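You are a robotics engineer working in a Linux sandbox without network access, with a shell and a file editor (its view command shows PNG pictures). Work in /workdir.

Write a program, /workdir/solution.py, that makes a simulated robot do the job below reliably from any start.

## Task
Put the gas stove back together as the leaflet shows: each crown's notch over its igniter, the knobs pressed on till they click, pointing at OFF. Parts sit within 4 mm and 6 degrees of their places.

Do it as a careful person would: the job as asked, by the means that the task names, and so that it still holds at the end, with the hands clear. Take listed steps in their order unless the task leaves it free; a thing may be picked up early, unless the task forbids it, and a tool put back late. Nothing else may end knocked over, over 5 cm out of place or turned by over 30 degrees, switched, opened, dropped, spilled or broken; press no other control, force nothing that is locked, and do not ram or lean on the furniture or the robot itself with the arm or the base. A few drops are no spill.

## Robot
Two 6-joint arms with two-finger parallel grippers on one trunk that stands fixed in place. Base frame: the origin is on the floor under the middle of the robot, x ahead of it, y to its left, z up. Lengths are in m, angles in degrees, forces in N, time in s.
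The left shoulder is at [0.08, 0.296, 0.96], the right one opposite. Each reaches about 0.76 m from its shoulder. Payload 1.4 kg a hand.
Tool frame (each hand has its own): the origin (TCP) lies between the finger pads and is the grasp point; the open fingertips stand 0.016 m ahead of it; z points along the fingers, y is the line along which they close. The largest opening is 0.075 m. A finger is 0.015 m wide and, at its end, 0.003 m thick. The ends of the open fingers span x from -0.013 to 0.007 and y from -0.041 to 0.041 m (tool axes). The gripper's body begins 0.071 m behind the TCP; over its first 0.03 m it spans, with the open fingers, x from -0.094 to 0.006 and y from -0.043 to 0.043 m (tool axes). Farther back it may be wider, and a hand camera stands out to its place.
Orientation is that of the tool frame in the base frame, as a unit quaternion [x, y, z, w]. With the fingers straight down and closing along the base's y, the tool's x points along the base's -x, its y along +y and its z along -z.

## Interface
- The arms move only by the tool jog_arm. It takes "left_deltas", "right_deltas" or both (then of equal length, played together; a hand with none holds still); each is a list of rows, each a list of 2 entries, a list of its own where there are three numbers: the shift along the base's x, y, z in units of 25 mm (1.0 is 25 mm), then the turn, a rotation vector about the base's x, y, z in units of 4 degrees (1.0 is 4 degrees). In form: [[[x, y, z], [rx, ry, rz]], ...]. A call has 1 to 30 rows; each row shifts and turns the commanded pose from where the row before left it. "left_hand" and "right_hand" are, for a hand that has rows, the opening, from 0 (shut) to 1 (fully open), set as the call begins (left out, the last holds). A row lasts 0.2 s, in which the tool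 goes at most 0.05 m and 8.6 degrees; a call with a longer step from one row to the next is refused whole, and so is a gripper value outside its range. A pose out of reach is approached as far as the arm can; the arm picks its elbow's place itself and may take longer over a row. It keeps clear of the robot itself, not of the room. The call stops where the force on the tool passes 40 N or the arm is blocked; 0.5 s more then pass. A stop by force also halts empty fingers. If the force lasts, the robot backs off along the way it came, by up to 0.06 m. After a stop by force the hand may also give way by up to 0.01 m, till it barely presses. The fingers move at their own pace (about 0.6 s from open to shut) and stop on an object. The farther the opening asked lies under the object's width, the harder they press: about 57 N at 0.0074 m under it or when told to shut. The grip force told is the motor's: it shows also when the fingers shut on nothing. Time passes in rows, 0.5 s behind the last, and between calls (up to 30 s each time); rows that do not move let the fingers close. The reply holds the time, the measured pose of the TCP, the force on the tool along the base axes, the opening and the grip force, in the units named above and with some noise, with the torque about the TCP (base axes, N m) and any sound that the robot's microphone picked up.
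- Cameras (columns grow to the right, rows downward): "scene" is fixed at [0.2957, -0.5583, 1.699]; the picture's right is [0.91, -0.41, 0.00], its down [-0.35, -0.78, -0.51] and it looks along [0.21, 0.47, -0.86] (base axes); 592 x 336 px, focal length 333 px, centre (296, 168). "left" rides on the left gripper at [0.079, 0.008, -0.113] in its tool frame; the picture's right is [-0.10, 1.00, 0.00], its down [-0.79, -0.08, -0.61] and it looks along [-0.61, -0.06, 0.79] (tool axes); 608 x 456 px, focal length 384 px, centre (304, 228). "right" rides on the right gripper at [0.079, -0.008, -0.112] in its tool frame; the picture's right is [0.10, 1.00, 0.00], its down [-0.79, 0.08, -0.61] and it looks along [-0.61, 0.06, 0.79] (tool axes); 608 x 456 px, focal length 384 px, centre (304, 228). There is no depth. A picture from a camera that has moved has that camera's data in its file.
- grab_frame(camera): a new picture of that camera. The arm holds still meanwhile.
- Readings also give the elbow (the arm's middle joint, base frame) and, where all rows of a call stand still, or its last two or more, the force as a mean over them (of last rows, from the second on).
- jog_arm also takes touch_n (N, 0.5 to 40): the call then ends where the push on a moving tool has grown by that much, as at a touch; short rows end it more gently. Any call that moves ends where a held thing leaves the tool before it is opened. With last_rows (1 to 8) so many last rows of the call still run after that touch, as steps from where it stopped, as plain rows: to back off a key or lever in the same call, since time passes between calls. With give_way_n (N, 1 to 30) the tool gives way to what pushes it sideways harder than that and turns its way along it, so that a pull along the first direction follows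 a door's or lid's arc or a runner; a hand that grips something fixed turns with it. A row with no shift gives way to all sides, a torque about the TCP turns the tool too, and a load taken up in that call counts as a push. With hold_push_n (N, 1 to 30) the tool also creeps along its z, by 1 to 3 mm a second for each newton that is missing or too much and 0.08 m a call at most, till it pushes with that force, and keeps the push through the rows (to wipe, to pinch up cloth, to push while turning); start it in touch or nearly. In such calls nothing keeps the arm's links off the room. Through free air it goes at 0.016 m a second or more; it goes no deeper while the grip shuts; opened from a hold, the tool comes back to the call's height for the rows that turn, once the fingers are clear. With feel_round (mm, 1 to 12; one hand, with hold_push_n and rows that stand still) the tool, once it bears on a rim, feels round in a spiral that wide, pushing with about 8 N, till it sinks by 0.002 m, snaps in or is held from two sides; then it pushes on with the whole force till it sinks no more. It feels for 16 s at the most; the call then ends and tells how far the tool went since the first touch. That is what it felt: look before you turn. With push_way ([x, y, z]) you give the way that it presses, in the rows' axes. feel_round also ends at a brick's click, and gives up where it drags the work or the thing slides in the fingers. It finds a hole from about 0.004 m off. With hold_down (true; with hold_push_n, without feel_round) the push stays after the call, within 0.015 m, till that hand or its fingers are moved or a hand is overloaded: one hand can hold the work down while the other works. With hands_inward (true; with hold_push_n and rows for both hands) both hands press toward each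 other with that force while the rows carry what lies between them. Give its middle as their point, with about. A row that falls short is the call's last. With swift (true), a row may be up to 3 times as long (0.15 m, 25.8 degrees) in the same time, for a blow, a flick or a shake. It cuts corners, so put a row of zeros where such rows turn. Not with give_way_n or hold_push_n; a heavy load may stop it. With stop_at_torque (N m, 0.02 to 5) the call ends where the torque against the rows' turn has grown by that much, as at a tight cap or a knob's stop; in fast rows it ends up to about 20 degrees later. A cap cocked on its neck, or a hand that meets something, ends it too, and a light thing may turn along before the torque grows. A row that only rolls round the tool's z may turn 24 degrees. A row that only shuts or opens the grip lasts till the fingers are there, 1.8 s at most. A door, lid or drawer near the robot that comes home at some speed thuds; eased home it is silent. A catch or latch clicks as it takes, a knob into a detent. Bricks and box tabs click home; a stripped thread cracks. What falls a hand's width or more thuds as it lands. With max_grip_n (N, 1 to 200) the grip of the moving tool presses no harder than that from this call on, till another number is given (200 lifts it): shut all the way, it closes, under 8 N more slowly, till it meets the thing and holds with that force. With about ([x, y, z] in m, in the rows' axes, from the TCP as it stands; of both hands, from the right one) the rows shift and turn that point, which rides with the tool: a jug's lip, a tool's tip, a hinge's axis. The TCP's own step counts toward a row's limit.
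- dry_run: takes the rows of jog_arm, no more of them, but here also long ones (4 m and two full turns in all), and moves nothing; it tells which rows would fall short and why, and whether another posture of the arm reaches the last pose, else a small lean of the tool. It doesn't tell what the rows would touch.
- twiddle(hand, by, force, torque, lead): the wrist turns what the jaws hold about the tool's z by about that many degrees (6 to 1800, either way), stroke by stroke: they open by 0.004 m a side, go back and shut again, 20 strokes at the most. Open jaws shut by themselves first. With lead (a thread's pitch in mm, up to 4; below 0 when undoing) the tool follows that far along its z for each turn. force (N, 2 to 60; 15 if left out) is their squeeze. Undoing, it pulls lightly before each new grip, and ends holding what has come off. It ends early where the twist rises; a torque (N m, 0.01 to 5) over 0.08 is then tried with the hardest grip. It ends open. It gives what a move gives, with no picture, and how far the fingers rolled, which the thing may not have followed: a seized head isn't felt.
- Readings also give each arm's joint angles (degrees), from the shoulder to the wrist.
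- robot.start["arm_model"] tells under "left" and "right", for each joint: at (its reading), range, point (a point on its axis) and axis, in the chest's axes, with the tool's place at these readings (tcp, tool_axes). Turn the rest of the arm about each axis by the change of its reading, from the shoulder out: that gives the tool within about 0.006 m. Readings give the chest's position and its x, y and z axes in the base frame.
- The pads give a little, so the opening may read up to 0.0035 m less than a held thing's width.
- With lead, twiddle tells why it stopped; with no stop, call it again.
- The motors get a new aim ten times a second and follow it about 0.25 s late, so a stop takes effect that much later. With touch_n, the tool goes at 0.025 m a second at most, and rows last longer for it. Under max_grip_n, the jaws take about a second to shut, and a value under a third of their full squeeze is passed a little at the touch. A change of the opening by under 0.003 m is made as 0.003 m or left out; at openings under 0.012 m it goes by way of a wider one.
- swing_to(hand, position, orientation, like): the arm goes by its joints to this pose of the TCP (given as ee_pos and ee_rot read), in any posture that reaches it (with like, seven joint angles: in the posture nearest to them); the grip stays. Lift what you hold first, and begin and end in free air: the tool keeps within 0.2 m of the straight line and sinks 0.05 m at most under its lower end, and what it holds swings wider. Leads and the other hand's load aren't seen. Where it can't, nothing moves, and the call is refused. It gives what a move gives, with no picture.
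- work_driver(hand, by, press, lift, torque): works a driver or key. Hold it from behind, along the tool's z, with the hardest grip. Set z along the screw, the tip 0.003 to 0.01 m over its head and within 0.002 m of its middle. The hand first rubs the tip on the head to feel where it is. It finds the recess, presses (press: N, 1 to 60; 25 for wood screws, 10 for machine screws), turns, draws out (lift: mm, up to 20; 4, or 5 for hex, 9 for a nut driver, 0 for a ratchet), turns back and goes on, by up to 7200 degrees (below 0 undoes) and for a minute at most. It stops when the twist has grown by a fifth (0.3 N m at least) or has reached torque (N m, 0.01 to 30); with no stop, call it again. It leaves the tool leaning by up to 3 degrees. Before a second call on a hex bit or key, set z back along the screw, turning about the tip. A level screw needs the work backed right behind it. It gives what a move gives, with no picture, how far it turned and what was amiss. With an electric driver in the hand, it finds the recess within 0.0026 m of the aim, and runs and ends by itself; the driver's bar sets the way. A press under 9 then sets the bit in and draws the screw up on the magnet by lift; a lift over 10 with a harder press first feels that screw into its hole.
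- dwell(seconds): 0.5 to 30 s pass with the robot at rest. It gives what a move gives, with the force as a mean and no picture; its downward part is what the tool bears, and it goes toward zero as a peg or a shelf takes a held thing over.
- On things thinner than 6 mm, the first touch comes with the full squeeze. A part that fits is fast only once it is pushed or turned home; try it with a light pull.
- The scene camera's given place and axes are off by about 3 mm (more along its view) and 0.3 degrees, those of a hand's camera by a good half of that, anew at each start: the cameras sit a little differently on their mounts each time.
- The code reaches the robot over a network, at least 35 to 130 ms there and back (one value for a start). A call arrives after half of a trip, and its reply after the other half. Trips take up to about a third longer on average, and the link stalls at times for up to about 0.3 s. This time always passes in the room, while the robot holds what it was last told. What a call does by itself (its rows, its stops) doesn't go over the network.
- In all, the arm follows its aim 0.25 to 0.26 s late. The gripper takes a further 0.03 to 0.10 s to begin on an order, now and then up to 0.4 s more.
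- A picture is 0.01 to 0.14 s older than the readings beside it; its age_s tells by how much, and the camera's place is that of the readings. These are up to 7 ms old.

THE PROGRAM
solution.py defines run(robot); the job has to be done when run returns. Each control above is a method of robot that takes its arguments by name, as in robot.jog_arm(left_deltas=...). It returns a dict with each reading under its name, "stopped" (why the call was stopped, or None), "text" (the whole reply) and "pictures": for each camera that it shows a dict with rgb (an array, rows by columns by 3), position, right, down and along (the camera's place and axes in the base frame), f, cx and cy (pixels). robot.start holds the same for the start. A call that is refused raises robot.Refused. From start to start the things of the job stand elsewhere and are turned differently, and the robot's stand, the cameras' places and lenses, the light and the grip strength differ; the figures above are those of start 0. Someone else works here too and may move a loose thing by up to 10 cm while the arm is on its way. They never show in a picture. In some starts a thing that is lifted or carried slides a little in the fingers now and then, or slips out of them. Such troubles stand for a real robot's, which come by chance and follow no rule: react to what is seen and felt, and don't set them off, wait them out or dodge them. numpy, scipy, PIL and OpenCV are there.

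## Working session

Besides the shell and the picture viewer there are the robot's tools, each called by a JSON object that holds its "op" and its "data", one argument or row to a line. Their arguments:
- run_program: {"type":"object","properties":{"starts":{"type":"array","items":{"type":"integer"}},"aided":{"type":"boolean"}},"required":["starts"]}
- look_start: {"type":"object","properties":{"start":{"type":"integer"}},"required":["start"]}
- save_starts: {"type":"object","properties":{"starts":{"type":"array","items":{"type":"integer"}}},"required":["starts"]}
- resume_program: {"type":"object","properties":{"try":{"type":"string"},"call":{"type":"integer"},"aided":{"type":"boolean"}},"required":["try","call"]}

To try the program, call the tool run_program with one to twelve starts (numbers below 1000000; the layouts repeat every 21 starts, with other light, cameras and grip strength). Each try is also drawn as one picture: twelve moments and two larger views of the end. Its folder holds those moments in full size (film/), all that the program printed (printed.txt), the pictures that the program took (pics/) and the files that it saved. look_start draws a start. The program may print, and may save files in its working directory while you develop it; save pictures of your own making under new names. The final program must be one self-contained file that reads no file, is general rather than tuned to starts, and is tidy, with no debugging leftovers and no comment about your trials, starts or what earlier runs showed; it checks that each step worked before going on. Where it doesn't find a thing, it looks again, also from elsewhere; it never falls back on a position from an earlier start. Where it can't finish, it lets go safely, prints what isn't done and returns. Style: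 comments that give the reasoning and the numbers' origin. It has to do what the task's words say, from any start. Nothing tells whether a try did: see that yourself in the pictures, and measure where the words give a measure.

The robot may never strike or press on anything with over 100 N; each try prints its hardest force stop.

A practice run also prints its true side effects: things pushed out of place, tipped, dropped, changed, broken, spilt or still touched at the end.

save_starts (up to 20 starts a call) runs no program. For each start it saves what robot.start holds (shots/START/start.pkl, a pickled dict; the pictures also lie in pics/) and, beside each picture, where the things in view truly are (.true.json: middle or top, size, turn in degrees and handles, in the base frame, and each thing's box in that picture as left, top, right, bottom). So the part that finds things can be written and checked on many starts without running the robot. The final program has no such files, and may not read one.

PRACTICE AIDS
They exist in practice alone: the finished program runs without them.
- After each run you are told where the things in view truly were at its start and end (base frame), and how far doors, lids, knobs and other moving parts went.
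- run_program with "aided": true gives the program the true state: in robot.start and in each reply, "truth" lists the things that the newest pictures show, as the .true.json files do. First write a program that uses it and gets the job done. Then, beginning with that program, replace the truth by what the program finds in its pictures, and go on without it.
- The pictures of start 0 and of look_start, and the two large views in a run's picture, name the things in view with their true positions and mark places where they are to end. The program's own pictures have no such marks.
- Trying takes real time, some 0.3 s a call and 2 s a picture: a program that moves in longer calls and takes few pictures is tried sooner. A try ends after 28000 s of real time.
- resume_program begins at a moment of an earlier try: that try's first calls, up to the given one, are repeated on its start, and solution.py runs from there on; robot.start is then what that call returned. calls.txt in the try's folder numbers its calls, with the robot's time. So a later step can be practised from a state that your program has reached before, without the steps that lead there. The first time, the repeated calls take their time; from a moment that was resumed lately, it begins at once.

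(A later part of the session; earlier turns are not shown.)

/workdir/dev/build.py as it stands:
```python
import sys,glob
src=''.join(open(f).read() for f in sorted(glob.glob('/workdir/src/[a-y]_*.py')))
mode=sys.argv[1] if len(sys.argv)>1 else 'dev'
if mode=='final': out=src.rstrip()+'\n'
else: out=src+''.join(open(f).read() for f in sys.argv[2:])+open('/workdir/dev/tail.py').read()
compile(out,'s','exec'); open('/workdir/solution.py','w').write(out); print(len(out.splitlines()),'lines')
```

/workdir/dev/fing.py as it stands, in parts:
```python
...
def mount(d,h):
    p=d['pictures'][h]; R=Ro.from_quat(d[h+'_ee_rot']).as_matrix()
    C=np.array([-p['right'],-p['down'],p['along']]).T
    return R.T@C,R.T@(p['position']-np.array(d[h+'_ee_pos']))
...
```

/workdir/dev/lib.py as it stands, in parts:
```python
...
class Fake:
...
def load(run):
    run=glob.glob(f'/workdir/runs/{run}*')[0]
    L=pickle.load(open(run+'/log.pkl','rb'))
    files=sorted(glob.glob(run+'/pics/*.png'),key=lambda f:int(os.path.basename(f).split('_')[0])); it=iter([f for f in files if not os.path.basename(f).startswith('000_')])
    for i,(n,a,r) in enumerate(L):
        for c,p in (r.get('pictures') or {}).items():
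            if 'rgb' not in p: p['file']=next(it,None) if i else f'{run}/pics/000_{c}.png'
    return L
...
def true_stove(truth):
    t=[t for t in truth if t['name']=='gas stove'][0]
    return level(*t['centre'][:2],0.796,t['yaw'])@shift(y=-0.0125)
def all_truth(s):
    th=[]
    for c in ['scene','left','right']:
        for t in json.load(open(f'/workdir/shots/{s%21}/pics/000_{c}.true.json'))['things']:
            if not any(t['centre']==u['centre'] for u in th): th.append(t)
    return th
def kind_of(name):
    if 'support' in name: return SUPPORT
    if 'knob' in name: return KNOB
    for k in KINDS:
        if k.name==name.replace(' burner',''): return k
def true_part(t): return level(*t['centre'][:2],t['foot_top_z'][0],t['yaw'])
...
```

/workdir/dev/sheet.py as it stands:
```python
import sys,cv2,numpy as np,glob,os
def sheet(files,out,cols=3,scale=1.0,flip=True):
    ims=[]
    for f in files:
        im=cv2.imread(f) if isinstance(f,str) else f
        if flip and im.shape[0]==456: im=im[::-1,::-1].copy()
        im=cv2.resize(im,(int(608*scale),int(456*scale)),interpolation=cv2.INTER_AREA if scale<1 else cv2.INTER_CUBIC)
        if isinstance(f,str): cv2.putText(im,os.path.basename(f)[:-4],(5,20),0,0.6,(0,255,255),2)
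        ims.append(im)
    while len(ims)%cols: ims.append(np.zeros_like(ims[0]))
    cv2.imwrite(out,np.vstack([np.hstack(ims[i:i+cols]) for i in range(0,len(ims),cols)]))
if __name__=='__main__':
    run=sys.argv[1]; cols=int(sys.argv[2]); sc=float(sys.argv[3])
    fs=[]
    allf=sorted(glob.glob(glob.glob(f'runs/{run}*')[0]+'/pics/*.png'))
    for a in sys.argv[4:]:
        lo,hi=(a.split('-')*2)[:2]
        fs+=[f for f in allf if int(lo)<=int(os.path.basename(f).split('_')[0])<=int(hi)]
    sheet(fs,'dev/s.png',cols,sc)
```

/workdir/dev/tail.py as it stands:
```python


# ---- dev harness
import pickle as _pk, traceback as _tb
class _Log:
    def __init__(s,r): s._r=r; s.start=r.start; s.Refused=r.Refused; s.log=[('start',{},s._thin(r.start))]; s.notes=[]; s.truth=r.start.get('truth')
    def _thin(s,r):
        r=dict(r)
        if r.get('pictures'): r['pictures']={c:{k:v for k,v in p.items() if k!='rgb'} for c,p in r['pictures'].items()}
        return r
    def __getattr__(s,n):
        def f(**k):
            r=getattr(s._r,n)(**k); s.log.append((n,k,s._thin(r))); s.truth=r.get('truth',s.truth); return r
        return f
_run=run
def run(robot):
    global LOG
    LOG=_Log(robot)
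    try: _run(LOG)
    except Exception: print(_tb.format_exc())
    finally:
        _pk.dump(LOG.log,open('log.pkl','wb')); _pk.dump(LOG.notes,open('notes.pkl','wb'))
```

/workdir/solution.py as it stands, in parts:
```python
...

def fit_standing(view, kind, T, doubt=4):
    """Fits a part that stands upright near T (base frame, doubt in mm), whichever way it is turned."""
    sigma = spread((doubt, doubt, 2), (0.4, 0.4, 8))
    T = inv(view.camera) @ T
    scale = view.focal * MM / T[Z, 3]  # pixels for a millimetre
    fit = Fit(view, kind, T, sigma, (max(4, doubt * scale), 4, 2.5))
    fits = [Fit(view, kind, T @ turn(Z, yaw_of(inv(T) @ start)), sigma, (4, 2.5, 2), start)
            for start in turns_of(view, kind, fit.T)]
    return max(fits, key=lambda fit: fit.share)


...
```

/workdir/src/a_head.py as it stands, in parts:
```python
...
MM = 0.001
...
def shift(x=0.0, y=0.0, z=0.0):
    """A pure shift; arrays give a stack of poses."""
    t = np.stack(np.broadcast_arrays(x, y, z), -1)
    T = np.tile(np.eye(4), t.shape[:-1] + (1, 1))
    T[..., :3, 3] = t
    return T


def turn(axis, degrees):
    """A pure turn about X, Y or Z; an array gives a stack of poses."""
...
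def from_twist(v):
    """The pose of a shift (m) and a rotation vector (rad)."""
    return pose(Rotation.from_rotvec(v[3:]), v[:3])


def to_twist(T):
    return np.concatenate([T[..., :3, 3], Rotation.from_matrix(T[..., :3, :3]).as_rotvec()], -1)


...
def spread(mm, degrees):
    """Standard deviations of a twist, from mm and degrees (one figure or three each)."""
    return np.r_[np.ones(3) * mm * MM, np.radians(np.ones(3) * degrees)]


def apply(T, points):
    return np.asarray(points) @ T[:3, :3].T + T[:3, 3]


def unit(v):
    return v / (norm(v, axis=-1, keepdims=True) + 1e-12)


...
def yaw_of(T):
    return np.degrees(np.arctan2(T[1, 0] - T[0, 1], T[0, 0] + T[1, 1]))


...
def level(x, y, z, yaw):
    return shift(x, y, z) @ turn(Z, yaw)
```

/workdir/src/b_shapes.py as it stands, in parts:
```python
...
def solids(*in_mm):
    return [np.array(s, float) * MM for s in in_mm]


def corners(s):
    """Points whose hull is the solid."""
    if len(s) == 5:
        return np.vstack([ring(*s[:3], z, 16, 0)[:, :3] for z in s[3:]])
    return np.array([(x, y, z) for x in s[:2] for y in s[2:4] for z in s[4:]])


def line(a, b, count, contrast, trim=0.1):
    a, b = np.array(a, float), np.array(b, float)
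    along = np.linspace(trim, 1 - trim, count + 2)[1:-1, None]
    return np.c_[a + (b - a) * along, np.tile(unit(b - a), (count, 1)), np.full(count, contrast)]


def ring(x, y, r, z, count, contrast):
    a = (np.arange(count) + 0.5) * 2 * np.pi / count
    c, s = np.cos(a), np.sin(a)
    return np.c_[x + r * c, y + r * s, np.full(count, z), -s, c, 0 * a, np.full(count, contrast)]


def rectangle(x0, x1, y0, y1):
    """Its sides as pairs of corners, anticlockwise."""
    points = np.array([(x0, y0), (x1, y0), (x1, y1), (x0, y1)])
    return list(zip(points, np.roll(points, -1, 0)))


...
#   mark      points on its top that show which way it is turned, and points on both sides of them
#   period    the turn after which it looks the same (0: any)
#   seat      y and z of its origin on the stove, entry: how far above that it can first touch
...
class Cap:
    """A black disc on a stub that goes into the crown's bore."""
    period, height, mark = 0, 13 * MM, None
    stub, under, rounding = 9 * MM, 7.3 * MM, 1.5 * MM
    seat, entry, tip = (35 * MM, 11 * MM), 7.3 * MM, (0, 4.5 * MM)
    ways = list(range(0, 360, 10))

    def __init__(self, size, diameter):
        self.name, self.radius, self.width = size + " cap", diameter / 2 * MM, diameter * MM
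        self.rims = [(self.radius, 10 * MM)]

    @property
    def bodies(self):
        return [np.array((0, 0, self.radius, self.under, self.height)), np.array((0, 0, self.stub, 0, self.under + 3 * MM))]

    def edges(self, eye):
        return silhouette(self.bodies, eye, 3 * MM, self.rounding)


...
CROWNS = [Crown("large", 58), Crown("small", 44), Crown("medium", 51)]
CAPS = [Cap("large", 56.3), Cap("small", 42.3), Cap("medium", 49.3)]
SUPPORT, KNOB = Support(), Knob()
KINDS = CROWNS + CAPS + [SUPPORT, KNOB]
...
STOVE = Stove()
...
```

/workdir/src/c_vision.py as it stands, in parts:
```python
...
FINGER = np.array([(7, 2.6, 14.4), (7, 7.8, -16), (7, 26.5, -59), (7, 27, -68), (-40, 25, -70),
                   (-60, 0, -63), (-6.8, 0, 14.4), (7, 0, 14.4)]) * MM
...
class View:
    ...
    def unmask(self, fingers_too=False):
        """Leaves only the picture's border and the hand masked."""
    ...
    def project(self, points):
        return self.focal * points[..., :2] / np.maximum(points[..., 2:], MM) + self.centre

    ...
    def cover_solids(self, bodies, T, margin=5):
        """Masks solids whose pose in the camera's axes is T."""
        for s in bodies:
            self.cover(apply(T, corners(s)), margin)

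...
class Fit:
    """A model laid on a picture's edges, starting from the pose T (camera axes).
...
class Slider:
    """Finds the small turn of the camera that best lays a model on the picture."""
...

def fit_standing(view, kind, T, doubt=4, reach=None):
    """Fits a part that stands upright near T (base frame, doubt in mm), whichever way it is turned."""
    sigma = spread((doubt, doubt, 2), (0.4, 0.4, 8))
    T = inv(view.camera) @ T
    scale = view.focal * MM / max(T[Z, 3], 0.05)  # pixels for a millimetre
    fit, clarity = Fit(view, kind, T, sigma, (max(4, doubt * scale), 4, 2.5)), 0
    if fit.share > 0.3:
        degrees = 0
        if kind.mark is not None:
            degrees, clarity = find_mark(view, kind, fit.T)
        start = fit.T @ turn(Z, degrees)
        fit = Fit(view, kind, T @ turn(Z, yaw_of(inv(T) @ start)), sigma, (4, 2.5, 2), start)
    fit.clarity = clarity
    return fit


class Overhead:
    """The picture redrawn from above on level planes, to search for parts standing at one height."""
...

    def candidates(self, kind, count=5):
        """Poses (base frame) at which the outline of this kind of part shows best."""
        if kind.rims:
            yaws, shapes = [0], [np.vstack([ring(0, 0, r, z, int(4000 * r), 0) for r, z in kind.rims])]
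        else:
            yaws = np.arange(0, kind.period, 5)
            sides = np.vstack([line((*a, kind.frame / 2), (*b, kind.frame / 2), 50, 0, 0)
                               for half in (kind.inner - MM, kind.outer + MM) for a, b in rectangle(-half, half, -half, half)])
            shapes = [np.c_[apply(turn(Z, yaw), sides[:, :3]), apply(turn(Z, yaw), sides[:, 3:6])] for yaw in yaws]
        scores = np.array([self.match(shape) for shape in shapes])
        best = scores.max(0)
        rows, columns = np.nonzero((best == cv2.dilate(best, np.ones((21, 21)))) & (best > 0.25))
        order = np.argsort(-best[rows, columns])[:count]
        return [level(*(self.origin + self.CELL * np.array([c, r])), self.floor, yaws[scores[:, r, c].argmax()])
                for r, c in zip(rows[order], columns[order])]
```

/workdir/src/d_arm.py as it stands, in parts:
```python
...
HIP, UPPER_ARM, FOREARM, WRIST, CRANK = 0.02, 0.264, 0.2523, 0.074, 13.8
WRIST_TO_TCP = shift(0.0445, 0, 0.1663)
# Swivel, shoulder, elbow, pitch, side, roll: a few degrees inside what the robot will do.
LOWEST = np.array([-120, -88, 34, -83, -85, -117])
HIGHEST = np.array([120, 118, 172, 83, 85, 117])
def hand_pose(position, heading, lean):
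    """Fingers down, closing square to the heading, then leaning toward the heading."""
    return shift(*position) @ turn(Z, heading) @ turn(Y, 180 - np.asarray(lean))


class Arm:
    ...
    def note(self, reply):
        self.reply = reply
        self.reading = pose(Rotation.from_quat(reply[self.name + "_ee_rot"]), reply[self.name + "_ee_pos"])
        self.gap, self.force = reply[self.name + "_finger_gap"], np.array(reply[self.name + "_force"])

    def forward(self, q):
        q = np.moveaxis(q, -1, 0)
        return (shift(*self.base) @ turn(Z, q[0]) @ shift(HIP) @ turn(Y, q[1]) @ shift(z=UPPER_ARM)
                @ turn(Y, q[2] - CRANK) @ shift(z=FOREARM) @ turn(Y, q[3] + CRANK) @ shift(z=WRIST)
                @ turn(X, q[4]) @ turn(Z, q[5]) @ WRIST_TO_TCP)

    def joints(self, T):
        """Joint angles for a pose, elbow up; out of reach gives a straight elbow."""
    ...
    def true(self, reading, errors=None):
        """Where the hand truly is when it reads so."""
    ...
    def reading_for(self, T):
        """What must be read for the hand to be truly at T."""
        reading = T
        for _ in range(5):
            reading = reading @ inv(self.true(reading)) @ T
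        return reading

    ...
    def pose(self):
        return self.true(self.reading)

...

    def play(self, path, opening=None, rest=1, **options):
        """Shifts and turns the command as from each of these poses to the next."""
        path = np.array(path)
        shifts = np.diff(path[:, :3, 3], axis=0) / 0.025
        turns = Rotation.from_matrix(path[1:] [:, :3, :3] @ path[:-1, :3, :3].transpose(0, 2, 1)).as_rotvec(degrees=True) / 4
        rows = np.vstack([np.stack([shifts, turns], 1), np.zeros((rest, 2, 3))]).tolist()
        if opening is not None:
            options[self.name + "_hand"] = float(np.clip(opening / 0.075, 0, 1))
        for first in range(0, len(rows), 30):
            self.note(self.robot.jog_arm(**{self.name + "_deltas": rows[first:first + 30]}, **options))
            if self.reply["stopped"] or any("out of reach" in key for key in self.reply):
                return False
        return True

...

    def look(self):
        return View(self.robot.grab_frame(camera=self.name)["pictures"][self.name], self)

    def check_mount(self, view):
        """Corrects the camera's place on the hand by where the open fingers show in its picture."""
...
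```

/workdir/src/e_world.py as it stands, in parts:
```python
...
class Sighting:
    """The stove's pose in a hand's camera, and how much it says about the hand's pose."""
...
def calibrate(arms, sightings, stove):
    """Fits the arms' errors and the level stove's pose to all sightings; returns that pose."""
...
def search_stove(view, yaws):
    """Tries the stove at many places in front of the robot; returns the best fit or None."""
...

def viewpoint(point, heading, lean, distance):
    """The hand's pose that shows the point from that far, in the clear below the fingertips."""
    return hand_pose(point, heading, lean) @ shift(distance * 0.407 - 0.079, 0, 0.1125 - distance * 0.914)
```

View /workdir/dev/s.png

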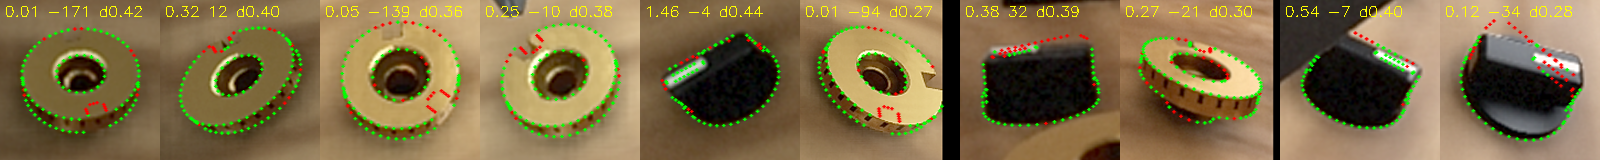

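```bash
cd /workdir; python3 - <<'E'
p='src/b_shapes.py'; s=open(p).read()
s=s.replace("period    the turn after which it looks the same (0: any)","period    the turn after which it looks the same (the planner's step, if it is round)")
s=s.replace("period, height, mark = 0, 13 * MM, None","period, height, mark = 10, 13 * MM, None")
s=s.replace("(35 * MM, 11 * MM), 7.3 * MM, (0, 4.5 * MM)","(35 * MM, 11 * MM), 7.3 * MM, (0, 5.5 * MM)")
open(p,'w').write(s)

p='src/c_vision.py'; s=open(p).read()
s=s.replace("def fit_standing(view, kind, T, doubt=4, reach=None):","def fit_standing(view, kind, T, doubt=4):")
s=s.replace("(best > 0.25))","(best > 0.3))").replace("def candidates(self, kind, count=5)","def candidates(self, kind, count=4)")
open(p,'w').write(s)

p='src/d_arm.py'; s=open(p).read()
s=s.replace("        for _ in range(5):\n            reading = reading @","        for _ in range(4):\n            reading = reading @")
a=s.index('    def play('); b=s.index('    def look(')
s=s[:a]+'''    def azimuth(self, point):
        return np.degrees(np.arctan2(point[Y] - self.base[Y], point[X] - self.base[X]))

    def raised(self, T, height):
        """The pose T lifted to that height, and drawn in toward the shoulder as far as that takes."""
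        inward = unit(self.base[:2] - T[:2, 3]) * np.arange(0, 0.2, 0.005)[:, None]
        tried = shift(*inward.T, max(0, height - T[Z, 3])) @ T
        return tried[np.minimum(self.slack(tried), min(2, self.slack(T))).argmax()]

    def leg(self, here, there, straight, pace=1.0):
        """Readings from one true pose to another, along a line or by the joints, easing in and out."""
        here, there = self.reading_for(here), self.reading_for(there)
        step = to_twist(inv(here) @ there)
        first, last = self.joints(here), self.joints(there)

        def path(count):
            shares = (1 - np.cos(np.linspace(0, np.pi, count + 1))) / 2
            if straight:
                return np.array([here @ from_twist(share * step) for share in shares])
            return self.forward(first + shares[:, None] * (last - first))

        # A row may go 50 mm and 8.6 degrees; pace 1 stays a fifth under that.
        fine = path(20)
        rates = to_twist(inv(fine[:-1]) @ fine[1:])
        need = 20 * max(norm(rates[:, :3], axis=1).max() / 0.04, np.degrees(norm(rates[:, 3:], axis=1).max()) / 7)
        return path(int(np.ceil(need / pace)) + 1)

    def play(self, path, opening=None, rest=1, **options):
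        """Shifts and turns the command as from each of these readings to the next."""
        path = np.array(path)
        rows = np.zeros((len(path) - 1 + rest, 2, 3))
        if len(path) > 1:
            turns = Rotation.from_matrix(path[1:, :3, :3] @ path[:-1, :3, :3].transpose(0, 2, 1))
            rows[:len(turns)] = np.stack([np.diff(path[:, :3, 3], axis=0) / 0.025, turns.as_rotvec(degrees=True) / 4], 1)
        if opening is not None:
            options[self.name + "_hand"] = float(np.clip(opening / OPEN, 0, 1))
        for first in range(0, len(rows), 30):
            self.note(self.robot.jog_arm(**{self.name + "_deltas": rows[first:first + 30].tolist()}, **options))
            if self.reply["stopped"] or any("out of reach" in key for key in self.reply):
                return False
        return True

    def go(self, T, straight=True, pace=1.0, **options):
        return self.play(self.leg(self.pose, T, straight, pace), **options)

    def rise(self, height):
        return self.go(shift(z=height) @ self.pose, pace=0.3)

    def set_fingers(self, opening, **options):
        return self.play([self.reading], opening, rest=4, **options)

    def lower(self, T, give=9 * MM):
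        """Comes down on the true pose T in shrinking steps, each of which also corrects sideways.

        Friction swallows up to 9 mm of a step that reverses, so no step goes up. The arm gives
        2 mm for a newton: once the command has run on by `give`, the hand bears on something,
        and the command is taken back. Returns how far above T the hand has stopped.
        """
        lead = 0
        for _ in range(30):
            here = self.pose
            above = here[Z, 3] - T[Z, 3]
            if above < 0.4 * MM or lead > give:
                break
            step = np.clip(0.45 * above, 1.2 * MM if lead < 3 * MM else 2.5 * MM, 12 * MM)
            # Only 70 % of the miss, as more would swing to and fro; none while something holds the hand.
            miss = to_twist(inv(here) @ shift(z=above) @ T) * (0.7 if lead < 5 * MM else 0)
            if not self.play(self.leg(here, shift(z=-step) @ here @ from_twist(miss), True), rest=0):
                break
            lead = max(0, lead + step - (here[Z, 3] - self.pose[Z, 3]))
        above = self.pose[Z, 3] - T[Z, 3]
        if lead > 3 * MM:
            self.rise(lead)
        return above

'''+s[b:]
s=s.replace("WRIST_TO_TCP = shift(0.0445, 0, 0.1663)\n","WRIST_TO_TCP = shift(0.0445, 0, 0.1663)\nOPEN = 75 * MM\n")
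open(p,'w').write(s)

p='src/e_world.py'; s=open(p).read()
a=s.index('def viewpoint(')
s=s[:a]
open(p,'w').write(s)
E
cat > src/f_plan.py <<'E'
# ---------------------------------------------------------------- planning

LEANS = np.array([0, 10, 20, 25, 30, 35, 40, 45, 50])  # far places are reached only with leaning fingers
HOVER = 25 * MM  # over a grip; the fingertips then pass 10 mm over any part
REGRIP = 6  # what setting a part down on the way counts for, against the terms of effort()


class Part:
    """A part and its pose; merit says how well it was seen, clarity how well its mark was."""

    def __init__(self, kind, T, merit=1.0, clarity=np.inf):
        self.kind, self.T, self.merit, self.clarity = kind, T, merit, clarity

    def apart(self, other):
        return norm(self.T[:2, 3] - other.T[:2, 3])


def hand_points(arm, gap):
    """Points all over the underside of a hand (tool axes): fingers, body, camera and its bar."""
    def along(outline):
        return np.vstack([np.linspace(a, b, 2 + int(norm(b - a) / (8 * MM)))[1:] for a, b in zip(outline, np.roll(outline, 1, 0))])

    finger = along(FINGER + [0, gap / 2, 0])
    body = along(np.array([(7, 45, -70), (7, -45, -70), (-94, -45, -70), (-94, 45, -70)]) * MM)[::2]
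    camera = apply(arm.mount, [np.array([x, y, z]) * MM for x in (-18, -6, 6, 18) for y, z in ((-18, 3), (-18, -11), (-18, -25), (0, 3))])
    return np.vstack([finger, finger * [1, -1, 1], body, camera, np.linspace((0, 0, -0.11), arm.mount[:3, 3], 6)])


def part_points(kind):
    """Points on the underside of a part."""
    if kind is SUPPORT:
        return np.vstack([line((*a, 0), (*b, 0), 12, 0, -0.08) for a, b in rectangle(*[-kind.outer, kind.outer] * 2)])[:, :3]
    return np.vstack([ring(*s[:4], 16, 0)[:, :3] for s in kind.bodies if len(s) == 5])


class Room:
    """How high things stand, cell by cell: the trunk, the stove, the leaflet behind it, the parts."""
    CELL, ORIGIN, SHAPE = 2 * MM, np.array([0, -0.9]), (900, 550)
    MARGINS = np.array([2, 4, 8, 14]) * MM
    TRUNK, LEAFLET = solids((-200, 130, -340, 340, 0, 1000)), solids((-230, 230, 130, 350, 0, 300))

    def __init__(self, stove, parts):
        # Fingertips go near the table on purpose, so it counts as 10 mm lower than it is.
        height = np.full(self.SHAPE, stove[Z, 3] - STOVE.height - 10 * MM, np.float32)
        things = [(self.TRUNK, np.eye(4)), (STOVE.body + STOVE.cups + STOVE.igniters + STOVE.spindles + self.LEAFLET, stove)]
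        hulls = [apply(T, corners(s)) for bodies, T in things + [(p.kind.bodies, p.T) for p in parts] for s in bodies]
        for hull in sorted(hulls, key=lambda hull: hull[:, Z].max()):
            cv2.fillConvexPoly(height, cv2.convexHull(self.cells(hull)), float(hull[:, Z].max()))
        widths = 2 * (self.MARGINS / self.CELL).round().astype(int) + 1
        self.layers = [cv2.dilate(height, cv2.getStructuringElement(cv2.MORPH_ELLIPSE, (w, w))) for w in widths]

    def cells(self, points):
        return np.clip(((points[..., :2] - self.ORIGIN) / self.CELL).round(), 0, np.array(self.SHAPE[::-1]) - 1).astype(np.int32)

    def clearance(self, poses, points):
        """How far the points, riding with each pose, stay from everything; 14 mm at the most."""
        placed = points @ np.swapaxes(poses[..., :3, :3], -1, -2) + poses[..., None, :3, 3]
        cells = self.cells(placed)
        return np.max([np.minimum(margin, (placed[..., Z] - layer[cells[..., 1], cells[..., 0]]).min(-1))
                       for margin, layer in zip(self.MARGINS, self.layers)], 0)


def route(arm, room, there, points, pace):
    """The lowest way up, across and down to a pose that keeps the points clear of the room."""
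    here, tried = arm.pose, []
    wanted = min(room.clearance(np.array([here, there]), points).min(), 12 * MM)
    # It ends going down by 12 mm or more, which takes up the joints' friction for the steps after it.
    for height in min(here[Z, 3], there[Z, 3]) + np.arange(12, 250, 15) * MM:
        up, over = arm.raised(here, height), arm.raised(there, height)
        legs = [(here, up, True), (up, over, False), (over, there, True)]
        rising, across, falling = (room.clearance(arm.true(arm.leg(*leg, 0.15)), points).min() for leg in legs)
        tried.append((min(rising - wanted, falling - wanted, across - 12 * MM), legs))
        if tried[-1][0] > -0.1 * MM:
            break
    legs = max(tried, key=lambda entry: round(entry[0], 4))[1]
    return np.vstack([arm.leg(*leg, pace)[min(k, 1):] for k, leg in enumerate(legs)])


def vantage(arm, point, distance, aside=0, least_lean=-5):
    """The steepest pose in reach that shows the point in the clear, 24 degrees off the fingers' line."""
    looking = hand_pose(point, arm.azimuth(point) + aside, np.arange(least_lean, 60, 5))
    tried = looking @ shift(distance * 0.407 - 0.079, 0, 0.1125 - distance * 0.914)
    reached = arm.slack(tried) > 2
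    return tried[reached.argmax()] if reached.any() else None


def opening_for(kind):
    return min(OPEN, kind.width + 18 * MM)


def grips_of(kind):
    """The hand's poses on a part, for every 10 degrees of heading and every lean.

    A leaning fingertip's lowest corner lies 6.5 mm beside the TCP and 16 mm ahead of it.
    """
    way, lean = np.meshgrid(np.arange(0, 360, 10), LEANS, indexing="ij")
    return (turn(Z, way) @ shift(-kind.tip[0], 0, kind.tip[1]) @ turn(Y, 180 - lean)
            @ shift(-6.5 * MM * np.minimum(1, lean / 25), 0, -16 * MM))


def effort(arm, room, hands, points):
    """How awkward these poses are: near joint limits or other things, leaning, or rolled far."""
    slack = np.minimum(arm.slack(hands), arm.slack(shift(z=HOVER + 10 * MM) @ hands))
    clear = room.clearance(hands, points)
    cost = 12 / np.maximum(slack, 1) + 15 * MM / np.maximum(clear, MM) + LEANS / 25 + (arm.joints(hands)[..., 5] / 90) ** 2
    return np.where((slack > 1) & (clear > 3 * MM), cost, np.inf)


def plan(arms, room, part, goal, spots):
    """The best next move of a part toward its goal: cost, arm, grip, where to, and whether that is the goal.

    Where no one grip serves both ends, the part is set down at one of the spots, turned as
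    suits the next grip, which may be the other arm's.
    """
    kind = part.kind
    grips, ways = grips_of(kind), np.array(kind.ways) // 10
    spots = [spot for spot in spots if room.clearance(spot, np.vstack(
        [ring(0, 0, share * kind.radius, 0, 40, 0)[:, :3] for share in (0.3, 0.7, 1)])) > 7 * MM]
    here, there = [], []
    for arm in arms:
        points = hand_points(arm, opening_for(kind))
        # Round a seat there is room for the fingertips, though less than elsewhere is asked for.
        upper = points[points[:, Z] < -15 * MM]
        on_stove = part.T[Z, 3] > goal[Z, 3] - STOVE.height / 2
        here.append(effort(arm, room, part.T @ grips[ways], upper if on_stove else points))
        there.append([effort(arm, room, goal @ grips, upper)] + [effort(arm, room, spot @ grips, points) for spot in spots])
    # Axes: place, the part's turn there, arm, way, lean.
    there = np.array(there)[:, :, (np.arange(36)[:, None] + ways) % 36].transpose(1, 2, 0, 3, 4)
    left_over = np.full(there.shape[:2] + (1, 1, 1), np.inf)
    left_over[0, ::kind.period // 10] = 0
    for _ in range(2):
        onward = (there + left_over).min((0, 1))
        left_over[1:] = REGRIP + (there[1:] + onward).min((2, 3, 4), keepdims=True)
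    total = np.array(here) + there + left_over
    place, turns, arm, way, lean = np.unravel_index(total.argmin(), total.shape)
    return total.min(), arms[arm], grips[ways[way], lean], ([goal] + spots)[place] @ turn(Z, 10 * turns), place == 0


E
cat > dev/p1.py <<'E'
exec(open('/workdir/dev/lib.py').read())
def spots_for(S,former):
    z=-STOVE.height
    return [S@shift(x,y,z) for x in np.arange(-0.35,0.36,0.05) for y in (-0.19,)]+[level(*T[:2,3],S[2,3]+z,yaw_of(S)) for T in former]
for s in map(int,sys.argv[1:]):
    st=pickle.load(open(f'shots/{s}/start.pkl','rb')); arms=[Arm(Fake(st),h) for h in('right','left')]
    S=true_stove(all_truth(s)); S[2,3]=0.797; loose=[Part(kind_of(t['name']),true_part(t)) for t in all_truth(s) if kind_of(t['name'])]; seated=[]; out=[]
    former=[p.T for p in loose]; t0=time.time()
    for kinds in (CROWNS,CAPS,[SUPPORT]*3,[KNOB]*3):
        for c in (0,2,1):
            k=kinds[c]; goal=S@shift(STOVE.columns[c],*k.seat); txt=''
            for it in range(4):
                res=[(plan(arms,Room(S,[q for q in loose+seated if q is not p]),p,goal,spots_for(S,former)),p) for p in loose if p.kind is k]
                (cost,A,g,T,fin),p=min(res,key=lambda r:r[0][0])
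                lean=np.degrees(np.arccos(-g[2,2]))
                if not np.isfinite(cost): txt+='FAIL'; break
                txt+='%s%.0f'%(A.name[0],lean)+('/%.0f'%cost if it==0 else ''); p.T=T
                if fin: break
                txt+='>'
            loose.remove(p); seated.append(p); out.append(txt)
    print(s,' '.join(out),'%.0fs'%(time.time()-t0),flush=True)
E
(python3 dev/p1.py 0 1 2 3 4 5 6 7 8 9 10 > dev/p1a.txt 2>&1 &  python3 dev/p1.py 11 12 13 14 15 16 17 18 19 20 > dev/p1b.txt 2>&1; wait); cat dev/p1a.txt dev/p1b.txt
```

```text
0 r0/15>l35 r40/8 r45/7 l50/7 r35/6 r45/6 l35/6 l0/15>r35 FAIL l20/4 l10/14>r10 r0/15>l35 11s
1 l45/8 r25/6 r40/9 l45/6 r25/5 r40/6 l40/6 r50/7 l50/8 l20/5 r0/4 l0/14>r20 8s
2 l0/16>l35 r35/6 r0/16>r40 l35/6 r35/6 r40/6 l30/5 r30/6 l45/7 l10/7 r10/4 r25/5 8s
3 l0/15>l30 r0/17>r35 r45/6 r0/15>l30 r35/6 r45/7 l30/5 r40/7 l50/8 l10/4 r10/4 l0/15>r20 10s
4 l35/6 r30/6 r40/6 l35/6 r30/6 r40/6 l35/6 r30/5 l50/7 l20/5 r10/4 l0/14>r20 8s
5 l0/16>l35 r40/8 r0/16>r40 l35/6 r30/6 r40/7 l35/6 r30/5 l50/10 l10/6 r10/4 l0/15>r25 8s
6 l35/6 r35/7 r0/16>l45 l35/6 r30/6 r45/6 l30/6 r35/6 l45/7 l10/4 l0/14>r10 r0/15>l25 10s
7 l0/15>l35 r35/6 r50/9 l35/6 r35/6 r45/7 l30/5 r30/6 l40/7 l10/4 r10/5 l25/5 8s
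8 l50/7 r40/6 r50/7 l50/7 r45/7 r50/7 l45/7 r45/7 l40/20>r50 l30/7 l0/14>r20 r0/17>r30 8s
9 l45/9 r35/7 r45/7 l40/6 r35/6 r45/7 l35/6 r30/6 l45/7 l20/4 r10/4 l25/11 6s
10 l50/7 r50/9 r50/8 l50/7 r45/7 r50/8 l45/7 r40/6 l50/21>r50 l30/6 r25/5 l0/16>r30 9s
11 l0/16>l40 r50/11 r50/9 l40/6 r35/6 l50/7 l35/6 r35/6 l50/7 l20/5 r10/4 l0/15>r30 8s
12 r45/7 r0/15>r25 r35/6 l40/6 r30/5 r35/6 l40/6 r30/5 l35/18>r35 l20/5 r0/5 l50/8 8s
13 l40/6 r30/6 r45/7 l40/6 r30/5 r45/6 l35/6 r25/5 l45/7 l20/6 r10/5 l0/15>r25 8s
14 r0/16>l45 r35/14 r35/6 l45/6 r25/5 r35/6 l40/6 r45/6 r45/7 l20/5 r0/4 r20/5 7s
15 l40/6 r0/16>r35 r50/10 l40/6 r35/6 r45/7 l35/6 r35/6 l50/7 l20/5 r10/4 l20/17>r30 8s
16 l40/8 r40/7 r50/8 l35/6 r40/6 r50/7 l35/6 r45/7 l50/7 l20/4 r35/6 r0/15>l30 8s
17 l0/15>l35 r25/7 r35/6 l35/6 r25/5 r35/6 l30/5 r30/5 l50/8 l10/5 r0/4 l0/13>r10 8s
18 l30/6 r25/6 r45/8 l35/6 r25/5 r35/6 l30/6 r30/6 l45/7 l10/5 r10/4 l25/8 8s
19 l35/6 r35/6 r45/7 l35/6 r35/6 r45/6 l30/6 r40/6 r50/7 l10/5 r10/6 l40/7 8s
20 r45/10 r35/9 r30/6 l40/6 r25/5 r30/5 l40/6 r35/6 l35/18>r45 l20/5 r10/4 l0/14>r10 9s
```

```bash
cd /workdir; cat > src/g_job.py <<'E'
# ---------------------------------------------------------------- the job

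class GiveUp(Exception):
    """A step that cannot be done; the text says which."""


def upright(T, height):
    return level(*T[:2, 3], height, yaw_of(T))


class Job:
    # Views of the stove for calibration: a point on it (x toward the arm's own side, y), the
    # hand's heading beside the arm's, the least lean and the distance. They use every joint.
    CALIBRATION = [((0.05, -0.03), 0, 20, 0.33), ((0.1, -0.04), 45, 10, 0.27), ((0.1, -0.04), -45, 10, 0.27),
                   ((0, -0.02), 0, 42, 0.24), ((0.135, -0.05), 0, 15, 0.2), ((0.17, -0.07), 90, 0, 0.25)]
    # Points on the table whose pictures cover all that one arm can reach round the stove.
    SURVEY = [(0.07, -0.2), (0.27, -0.2), (0.46, -0.13), (0.34, -0.03), (0.37, 0.1)]

    def __init__(self, robot):
        self.arms = [Arm(robot, "right"), Arm(robot, "left")]
        self.stove, self.loose, self.seated, self.spots = None, [], {}, []
        self.parked = []

    @property
    def table(self):
        return self.stove[Z, 3] - STOVE.height

    def room(self, without=None):
        return Room(self.stove, [part for part in self.loose + list(self.seated.values()) if part is not without])

    def seat(self, kind, column):
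        return self.stove @ shift(STOVE.columns[column], *kind.seat)

    # ------------------------------------------------------------ moving

    def park(self, arm):
        if arm not in self.parked:
            aside = hand_pose((0.26, 0.45 * arm.side, 0.98), 30 * arm.side, 0)
            if self.stove is None:
                arm.go(aside, straight=False)
            else:
                arm.play(route(arm, self.room(), aside, hand_points(arm, arm.gap), 1))
            self.parked.append(arm)

    def travel(self, arm, T, opening=None, load=None, held=None):
        """Takes a hand, and the part it holds, to T; the other arm gets out of the way first."""
        self.park(self.arms[arm is self.arms[0]])
        self.parked = [other for other in self.parked if other is not arm]
        points = hand_points(arm, max(arm.gap, opening or 0))
        if load is not None:
            points = np.vstack([points, apply(held, part_points(load.kind))])
        return arm.play(route(arm, self.room(load), T, points, 1 if load is None else 0.6), opening)

    def look_at(self, point, distance, aside=0, least_lean=-5, arms=None):
        """A picture of the point by the arm that sees it best, or None if neither can get there."""
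        poses = [(arm, vantage(arm, point, distance, -arm.side * aside, least_lean)) for arm in arms or self.arms]
        poses = [(arm, T) for arm, T in poses if T is not None]
        if poses:
            arm, T = min(poses, key=lambda pair: norm(point - pair[0].base) + 0.1 * (pair[0] in self.parked))
            self.travel(arm, T, OPEN)
            return arm.look()

    # ------------------------------------------------------------ seeing

    def find_stove(self):
        """Finds the stove from above, then calibrates both arms on it."""
        for tries, (y, heading, lean) in enumerate([(-0.16, 12, 25), (0.16, -12, 25), (-0.2, 35, 20), (0.2, -35, 20)]):
            arm, other = self.arms[tries % 2], self.arms[1 - tries % 2]
            self.park(other)
            self.parked = [other]
            arm.go(hand_pose((0.4, y, 0.99), heading, lean), straight=False)
            view = arm.look()
            arm.check_mount(view)
            # It faces the robot, give or take 15 degrees.
            fit = search_stove(view, (-104, -97, -90, -83, -76))
            if fit:
                break
        else:
            raise GiveUp("the stove was not found")
        sightings = [Sighting(view, fit)]
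        self.stove = calibrate(self.arms, sightings, view.camera @ fit.T)
        for arm in (arm, other):
            for (x, y), aside, lean, distance in self.CALIBRATION:
                view = self.look_at(apply(self.stove, (-arm.side * x, y, 0)), distance, aside, lean, [arm])
                if view:
                    arm.check_mount(view)
                    fit = self.fit_stove_widely(view)
                    if fit.share > 0.6:
                        sightings.append(Sighting(view, fit))
                        self.stove = calibrate(self.arms, sightings, self.stove)
            if sum(s.arm is arm for s in sightings) < 2:
                raise GiveUp(f"the {arm.name} hand's camera does not show the stove")
            self.survey([arm])

    def fit_stove_widely(self, view):
        """The stove's fit where the hand may be up to 9 degrees off what it reads."""
        T = inv(view.camera) @ self.stove
        fits = [Fit(view, STOVE, T, spread(4, 1), (10, 5, 3, 2)),
                Fit(view, STOVE, Slider(view, 60).best(STOVE, T, (-6, -3, 0, 3, 6))[1], spread(20, 5), (10, 5, 3, 2))]
        return max(fits, key=lambda fit: fit.share)

    def stove_in(self, view, load=None):
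        """The stove's pose by this picture, which takes out what the calibration leaves here; or None."""
        back, hand = inv(view.camera), view.arm.true(view.reading)
        for part in list(self.seated.values()) + [load] * (load is not None):
            view.cover_solids(part.kind.bodies, back @ part.T)
        fits = [Fit(view, STOVE, back @ self.stove, spread(2, 0.5), reaches, axes=inv(hand) @ self.stove)
                for reaches in ((8, 4, 2.5, 2), (18, 12, 8, 4, 2.5, 2))]
        view.unmask()
        fit = max(fits, key=lambda fit: fit.share)
        return view.camera @ fit.T if fit.share > 0.45 and fit.seen > 30 else None

    def survey(self, arms, aside=0, wider=1.0):
        for arm in arms:
            for x, y in self.SURVEY:
                point = apply(self.stove, (-arm.side * x * wider, y * wider, -STOVE.height))
                view = self.look_at(point, 0.35, aside, arms=[arm])
                if view:
                    self.notice(view)

    def notice(self, view):
        """Searches a picture for parts on the table and brings the list of loose parts up to date."""
        back, found = inv(view.camera), []
        view.cover_solids(STOVE.body + Room.LEAFLET, back @ self.stove)
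        overhead = Overhead(view, self.table)
        for kind in KINDS:
            for T in overhead.candidates(kind) + [part.T for part in self.loose if part.kind is kind]:
                fit = fit_standing(view, kind, T)
                # A part fits with 0.8 or more; wood grain, shadows and other sizes stay under 0.72.
                if fit.share > 0.73 and fit.in_view > 0.7:
                    merit = fit.share * fit.in_view - 0.5 * norm(fit.T[:3, 3])
                    found.append(Part(kind, upright(view.camera @ fit.T, self.table), merit, fit.clarity))
        for old in self.loose:
            T = back @ old.T
            plain = T[Z, 3] > 0.1 and norm(T[:3, 3]) < 0.4 and view.clear(view.project(apply(T, part_points(old.kind)))).all()
            if plain and not any(old.apart(new) < 15 * MM for new in found):
                old.merit = 0  # moved, or just in glare: it stays an obstacle until it shows up elsewhere
        view.unmask()
        kept = []
        for part in sorted(found + self.loose, key=lambda part: -part.merit - 0.1 * (part in found)):
            same = [other for other in kept if other.apart(part) < 0.6 * (other.kind.radius + part.kind.radius)]
            if not same:
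                kept.append(part)
            elif same[0].kind is part.kind and same[0].clarity < min(part.clarity, 0.4):
                same[0].T, same[0].clarity = level(*same[0].T[:3, 3], yaw_of(part.T)), part.clarity
        self.loose = [part for k, part in enumerate(kept)
                      if part.merit or sum(other.kind is part.kind for other in kept[:k]) < self.wanting(part.kind)]
        self.spots += [part.T for part in self.loose if all(norm((part.T - T)[:2, 3]) > 0.03 for T in self.spots)]
        return [part for part in self.loose if part in found]

    def wanting(self, kind):
        return (3 if kind in (SUPPORT, KNOB) else 1) - sum(part.kind is kind for part in self.seated.values())

    def inspect(self, part):
        """Looks at a part from nearby, from other sides if need be; returns it as it stands now, or None."""
        best = None
        for aside, distance in ((0, 0.22), (50, 0.22), (-50, 0.22), (0, 0.33)):
            view = self.look_at(part.T[:3, 3], distance, aside)
            seen = [new for new in self.notice(view) if new.kind is part.kind] if view else []
            if seen:
                part = best = min(seen, key=part.apart)
                if part.kind.mark is None or part.clarity > 0.4:
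                    break
        return best

    def plan(self, part, goal):
        """Parts may be set down in front of the stove, or wherever one has stood."""
        row = [self.stove @ shift(x, -0.19) for x in np.arange(-0.35, 0.36, 0.05)]
        spots = [level(*T[:2, 3], self.table, yaw_of(self.stove)) for T in row + self.spots]
        return plan(self.arms, self.room(part), part, goal, spots)

    def choose(self, kind, goal):
        """The loose part of this kind that is easiest to bring to the goal, freshly seen."""
        for aside, wider in ((0, 1), (40, 1.15), (-40, 0.9), (None, None)):
            known = [part for part in self.loose if part.kind is kind and part.merit]
            for part in sorted(known, key=lambda part: self.plan(part, goal)[0]) if len(known) > 1 else known:
                part = self.inspect(part)
                if part:
                    return part
            if aside is None:
                raise GiveUp(f"no {kind.name} was found")
            self.survey(sorted(self.arms, key=lambda arm: arm in self.parked), aside, wider)

    def refit(self, view, part, sigma, axes=np.eye(4)):
        """Updates a part's pose from a close picture, if it is about where it was thought to be."""
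        T = inv(view.camera) @ part.T
        fits = [Fit(view, part.kind, T, sigma, reaches, axes=axes) for reaches in ((6, 4, 2.5, 2), (16, 10, 6, 4, 2.5, 2))]
        fit = max(fits, key=lambda fit: fit.share)
        if fit.share > 0.5:
            part.T = view.camera @ fit.T
        return fit.share > 0.5

    # ------------------------------------------------------------ handling

    def pick(self, arm, part, grip):
        """Grips a part and lifts it clear; returns its pose in the hand, or None."""
        kind = part.kind
        self.travel(arm, shift(z=HOVER) @ part.T @ grip, opening_for(kind))
        if not self.refit(arm.look(), part, spread((2.5, 2.5, 2), (0.5, 0.5, 3))):
            return None
        if arm.lower(part.T @ grip) < 2.5 * MM and self.refit(arm.look(), part, spread(1, (0.5, 0.5, 1.5))):
            held = inv(arm.pose) @ part.T
            arm.set_fingers(0)
            # The pads give by up to 3.5 mm.
            if -5 * MM < arm.gap - kind.width < 2.5 * MM:
                arm.rise(HOVER + 10 * MM)
                held[Y, 3] = 0
                return held
        self.let_go(arm, kind)
        return None

    def let_go(self, arm, kind):
        arm.set_fingers(opening_for(kind))
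        arm.rise(HOVER + 12 * MM)

    def sight_load(self, arm, part, held):
        """Takes a picture and finds the part in the hand; returns both, or None for the part."""
        view = arm.look()
        part.T = arm.pose @ held
        if arm.gap > part.kind.width - 5 * MM and self.refit(view, part, spread((1.5, 0.7, 1.5), (1.5, 3, 1.5)), held):
            return view, inv(arm.pose) @ part.T
        return view, None

    def set_down(self, arm, part, held, spot):
        """Sets the part on the table, to be taken anew."""
        self.travel(arm, shift(z=HOVER) @ spot @ inv(held), load=part, held=held)
        _, held = self.sight_load(arm, part, held)
        if held is not None:
            # The table's height is known to 2 mm, so go on till it bears the part.
            arm.lower(shift(z=-4 * MM) @ spot @ inv(held), give=6 * MM)
            part.T = upright(arm.pose @ held, self.table)
        self.let_go(arm, part.kind)

    def insert(self, arm, part, held, goal):
        """Brings the part over its seat, aims by the picture and lowers it in."""
        kind, on_stove = part.kind, inv(self.stove) @ goal
        self.travel(arm, shift(z=kind.entry + 15 * MM) @ goal @ inv(held), load=part, held=held)
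        for stop in (kind.entry + 3 * MM, -2 * MM):
            view, held = self.sight_load(arm, part, held)
            stove = self.stove_in(view, part)
            if held is None or stove is None:
                raise GiveUp("lost")
            goal = stove @ on_stove
            if kind.period == 10:
                goal = goal @ turn(Z, yaw_of(inv(goal) @ part.T))
            short = arm.lower(shift(z=stop) @ goal @ inv(held)) + stop
            LOG.notes.append(("lowered", kind.name, stop, short, inv(goal) @ arm.pose @ held, inv(self.stove) @ stove))
        self.sight_load(arm, part, held)
        if kind is KNOB:
            arm.play([arm.reading], rest=20, hold_push_n=28, push_way=[0, 0, -1])
            print(arm.reply["text"])
            self.sight_load(arm, part, held)
        self.let_go(arm, kind)

    def mount(self, kind, column):
        goal = self.seat(kind, column)
        for _ in range(4):
            part = self.choose(kind, goal)
            cost, arm, grip, target, final = self.plan(part, goal)
            if not np.isfinite(cost):
                raise GiveUp(f"the {kind.name} is out of reach")
            held = self.pick(arm, part, grip)
            if held is not None:
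                _, held = self.sight_load(arm, part, held)
            if held is None:
                continue
            if not final:
                self.set_down(arm, part, held, target)
                continue
            self.insert(arm, part, held, target)
            self.loose.remove(part)
            self.seated[kind, column] = part
            part.T = goal
            self.look_at(goal[:3, 3], 0.2, arms=[arm])
            return
        raise GiveUp(f"the {kind.name} could not be put in place")


def run(robot):
    job = Job(robot)
    try:
        job.find_stove()
        # The leaflet's order. The middle comes last, as either arm can serve it.
        for kinds in (CROWNS, CAPS, [SUPPORT] * 3, [KNOB] * 3):
            for column in (0, 2, 1):
                job.mount(kinds[column], column)
    except GiveUp as reason:
        print("Not done:", reason)
    for arm in job.arms:
        job.park(arm)
E
cat > dev/trace.py <<'E'

# ---- dev trace
_TXT=[]
def say(*a):
    _TXT.append('[%d] '%(len(LOG.log)-1)+' '.join(str(x) for x in a))
def _f(T): return '(%.1f %.1f %.1f | %.1f %.1f %.1f)'%(*(T[:3,3]*1000),*np.degrees(to_twist(T)[3:]))
def _wrap(cls,name,after=None,before=None):
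    f=getattr(cls,name)
    def g(*a,**k):
        b=before(*a,**k) if before else None
        r=f(*a,**k)
        if after: after(r,b,*a,**k)
        return r
    setattr(cls,name,g)
def _state(job):
    LOG.notes.append(('cal',job.stove,{A.name:(A.errors.copy(),A.mount) for A in job.arms},len(LOG.log)-1))
_wrap(Job,'find_stove',lambda r,b,job:(_state(job),say('stove',_f(job.stove),[(p.kind.name[:9],round(p.merit,2)) for p in job.loose],len(job.loose))))
_wrap(Job,'mount',None,lambda job,kind,column:say('== mount',kind.name,column))
def _pick_b(job,arm,part,grip): say('pick',arm.name,'lean %.0f'%np.degrees(np.arccos(-grip[2,2])),_f(part.T),'clarity %.2f'%part.clarity,'q',arm.joints(part.T@grip).round())
_wrap(Job,'pick',lambda r,b,job,arm,part,grip:say('picked',None if r is None else _f(grip@r),'gap',arm.gap),_pick_b)
_LASTFIT=[]
_wrap(Fit,'__init__',lambda r,b,f,view,model,T,*a,**k:(_LASTFIT.append(f),_LASTFIT.__delitem__(slice(0,-12))))
_wrap(Arm,'look',lambda v,b,arm:setattr(v,'i',len(LOG.log)-1))
def _refit(r,T0,job,view,part,*a,**k):
    sh=max(f.share for f in _LASTFIT[-2:]); say('  refit',r,'%.2f'%sh,_f(inv(T0)@part.T),'in tool',_f(inv(view.arm.pose)@part.T@inv(inv(view.arm.pose)@T0))[:0]); LOG.notes.append(('fit',view.i,part.kind.name,inv(view.camera)@T0,inv(view.camera)@part.T,sh))
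_wrap(Job,'refit',_refit,lambda job,view,part,*a,**k:part.T)
def _sin(r,b,job,view,load=None):
    f=max(_LASTFIT[-2:],key=lambda f:f.share); P=job.stove if load is None else level(*load.T[:3,3],yaw_of(job.stove))
    say('  stove %.2f %d'%(f.share,f.seen),None if r is None else _f(inv(P)@r@inv(job.stove)@P)); LOG.notes.append(('fit',view.i,'stove',inv(view.camera)@job.stove,f.T,f.share))
_wrap(Job,'stove_in',_sin)
def _low(r,b,arm,T,**k):
    P=shift(*T[:3,3]); say('  lower %.1f'%(r*1000),'calls',len(LOG.log)-1-b,_f(inv(P)@arm.pose@inv(T)@P),'F',arm.force)
_wrap(Arm,'lower',_low,lambda *a,**k:len(LOG.log)-1)
def _play(r,b,arm,*a,**k):
    if not r: say('  !! play',arm.reply['stopped'],[k for k in arm.reply if 'reach' in k])
    if 'sound' in arm.reply['text']: say('  sound',[l for l in arm.reply['text'].split('\n') if 'sound' in l])
_wrap(Arm,'play',_play)
_run0=run
def run(robot):
    try: _run0(robot)
    finally: open('trace.txt','w').write('\n'.join(_TXT)+'\n')
E
python3 dev/build.py dev dev/trace.py
```

```text
1319 lines
```

{"op": "run_program", "data": {
  "starts": [4,17]
}}

```text
start 4: the program ran to its end; ended at 589 s after 327 calls; force stops 0; side effects: ring support0 is still touched; picture: runs/010_start4/film.png
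truly, at the start (base frame, m): gas stove middle [0.594, -0.049, 0.776], turned -91.0 degrees; large burner crown middle [0.402, 0.119, 0.751], turned -134.0 degrees; large burner cap middle [0.376, -0.017, 0.746], turned 147.0 degrees; square pan support middle [0.663, 0.315, 0.762], turned 141.0 degrees; small burner crown middle [0.471, -0.407, 0.751], turned -84.0 degrees; small burner cap middle [0.454, -0.504, 0.746], turned 176.0 degrees; square pan support middle [0.458, 0.249, 0.762], turned 165.0 degrees; medium burner crown middle [0.482, -0.316, 0.751], turned -5.0 degrees; medium burner cap middle [0.381, -0.334, 0.746], turned 105.0 degrees; square pan support middle [0.646, -0.386, 0.762], turned 162.0 degrees; control knob middle [0.353, 0.233, 0.751], turned -172.0 degrees; control knob middle [0.365, -0.174, 0.751], turned -113.0 degrees; control knob middle [0.454, 0.368, 0.751], turned 97.0 degrees
truly, at the end (base frame, m): gas stove middle [0.594, -0.049, 0.776], turned -91.0 degrees; large burner crown middle [0.619, 0.085, 0.805], turned -91.0 degrees; large burner cap middle [0.618, 0.085, 0.816], turned 169.0 degrees; square pan support middle [0.293, 0.451, 0.939], turned -150.0 degrees; small burner crown middle [0.615, -0.05, 0.805], turned -90.0 degrees; small burner cap middle [0.622, -0.038, 0.822], turned -121.0 degrees; square pan support middle [0.619, 0.084, 0.814], turned 179.0 degrees; medium burner crown middle [0.613, -0.185, 0.805], turned -91.0 degrees; medium burner cap middle [0.62, -0.183, 0.822], turned 125.0 degrees; square pan support middle [0.614, -0.185, 0.818], turned 179.0 degrees; control knob middle [0.353, 0.233, 0.751], turned -172.0 degrees; control knob middle [0.365, -0.174, 0.751], turned -113.0 degrees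; control knob middle [0.454, 0.368, 0.751], turned 97.0 degrees
Not done: lost

start 17: the program ran to its end; ended at 520 s after 253 calls; force stops 0; side effects: none; picture: runs/010_start17/film.png
truly, at the start (base frame, m): gas stove middle [0.575, -0.066, 0.776], turned -92.0 degrees; large burner crown middle [0.303, 0.056, 0.751], turned 96.0 degrees; large burner cap middle [0.343, -0.1, 0.746], turned -176.0 degrees; square pan support middle [0.572, 0.295, 0.762], turned -87.0 degrees; small burner crown middle [0.425, -0.452, 0.751], turned -141.0 degrees; small burner cap middle [0.352, -0.329, 0.746], turned 98.0 degrees; square pan support middle [0.42, 0.239, 0.762], turned -82.0 degrees; medium burner crown middle [0.547, -0.336, 0.751], turned 15.0 degrees; medium burner cap middle [0.386, -0.191, 0.746], turned -26.0 degrees; square pan support middle [0.661, -0.372, 0.762], turned -105.0 degrees; control knob middle [0.31, 0.204, 0.751], turned 60.0 degrees; control knob middle [0.345, -0.4, 0.751], turned -167.0 degrees; control knob middle [0.494, 0.4, 0.751], turned 19.0 degrees
truly, at the end (base frame, m): gas stove middle [0.575, -0.066, 0.776], turned -92.0 degrees; large burner crown middle [0.601, 0.068, 0.805], turned -97.0 degrees; large burner cap middle [0.343, -0.1, 0.746], turned -176.0 degrees; square pan support middle [0.572, 0.295, 0.762], turned -87.0 degrees; small burner crown middle [0.596, -0.067, 0.805], turned -92.0 degrees; small burner cap middle [0.352, -0.329, 0.746], turned 98.0 degrees; square pan support middle [0.42, 0.239, 0.762], turned -82.0 degrees; medium burner crown middle [0.593, -0.202, 0.805], turned -91.0 degrees; medium burner cap middle [0.346, -0.268, 0.746], turned -28.0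 degrees; square pan support middle [0.661, -0.372, 0.762], turned -105.0 degrees; control knob middle [0.31, 0.204, 0.751], turned 60.0 degrees; control knob middle [0.345, -0.4, 0.751], turned -167.0 degrees; control knob middle [0.494, 0.4, 0.751], turned 19.0 degrees
Not done: the large cap could not be put in place
```

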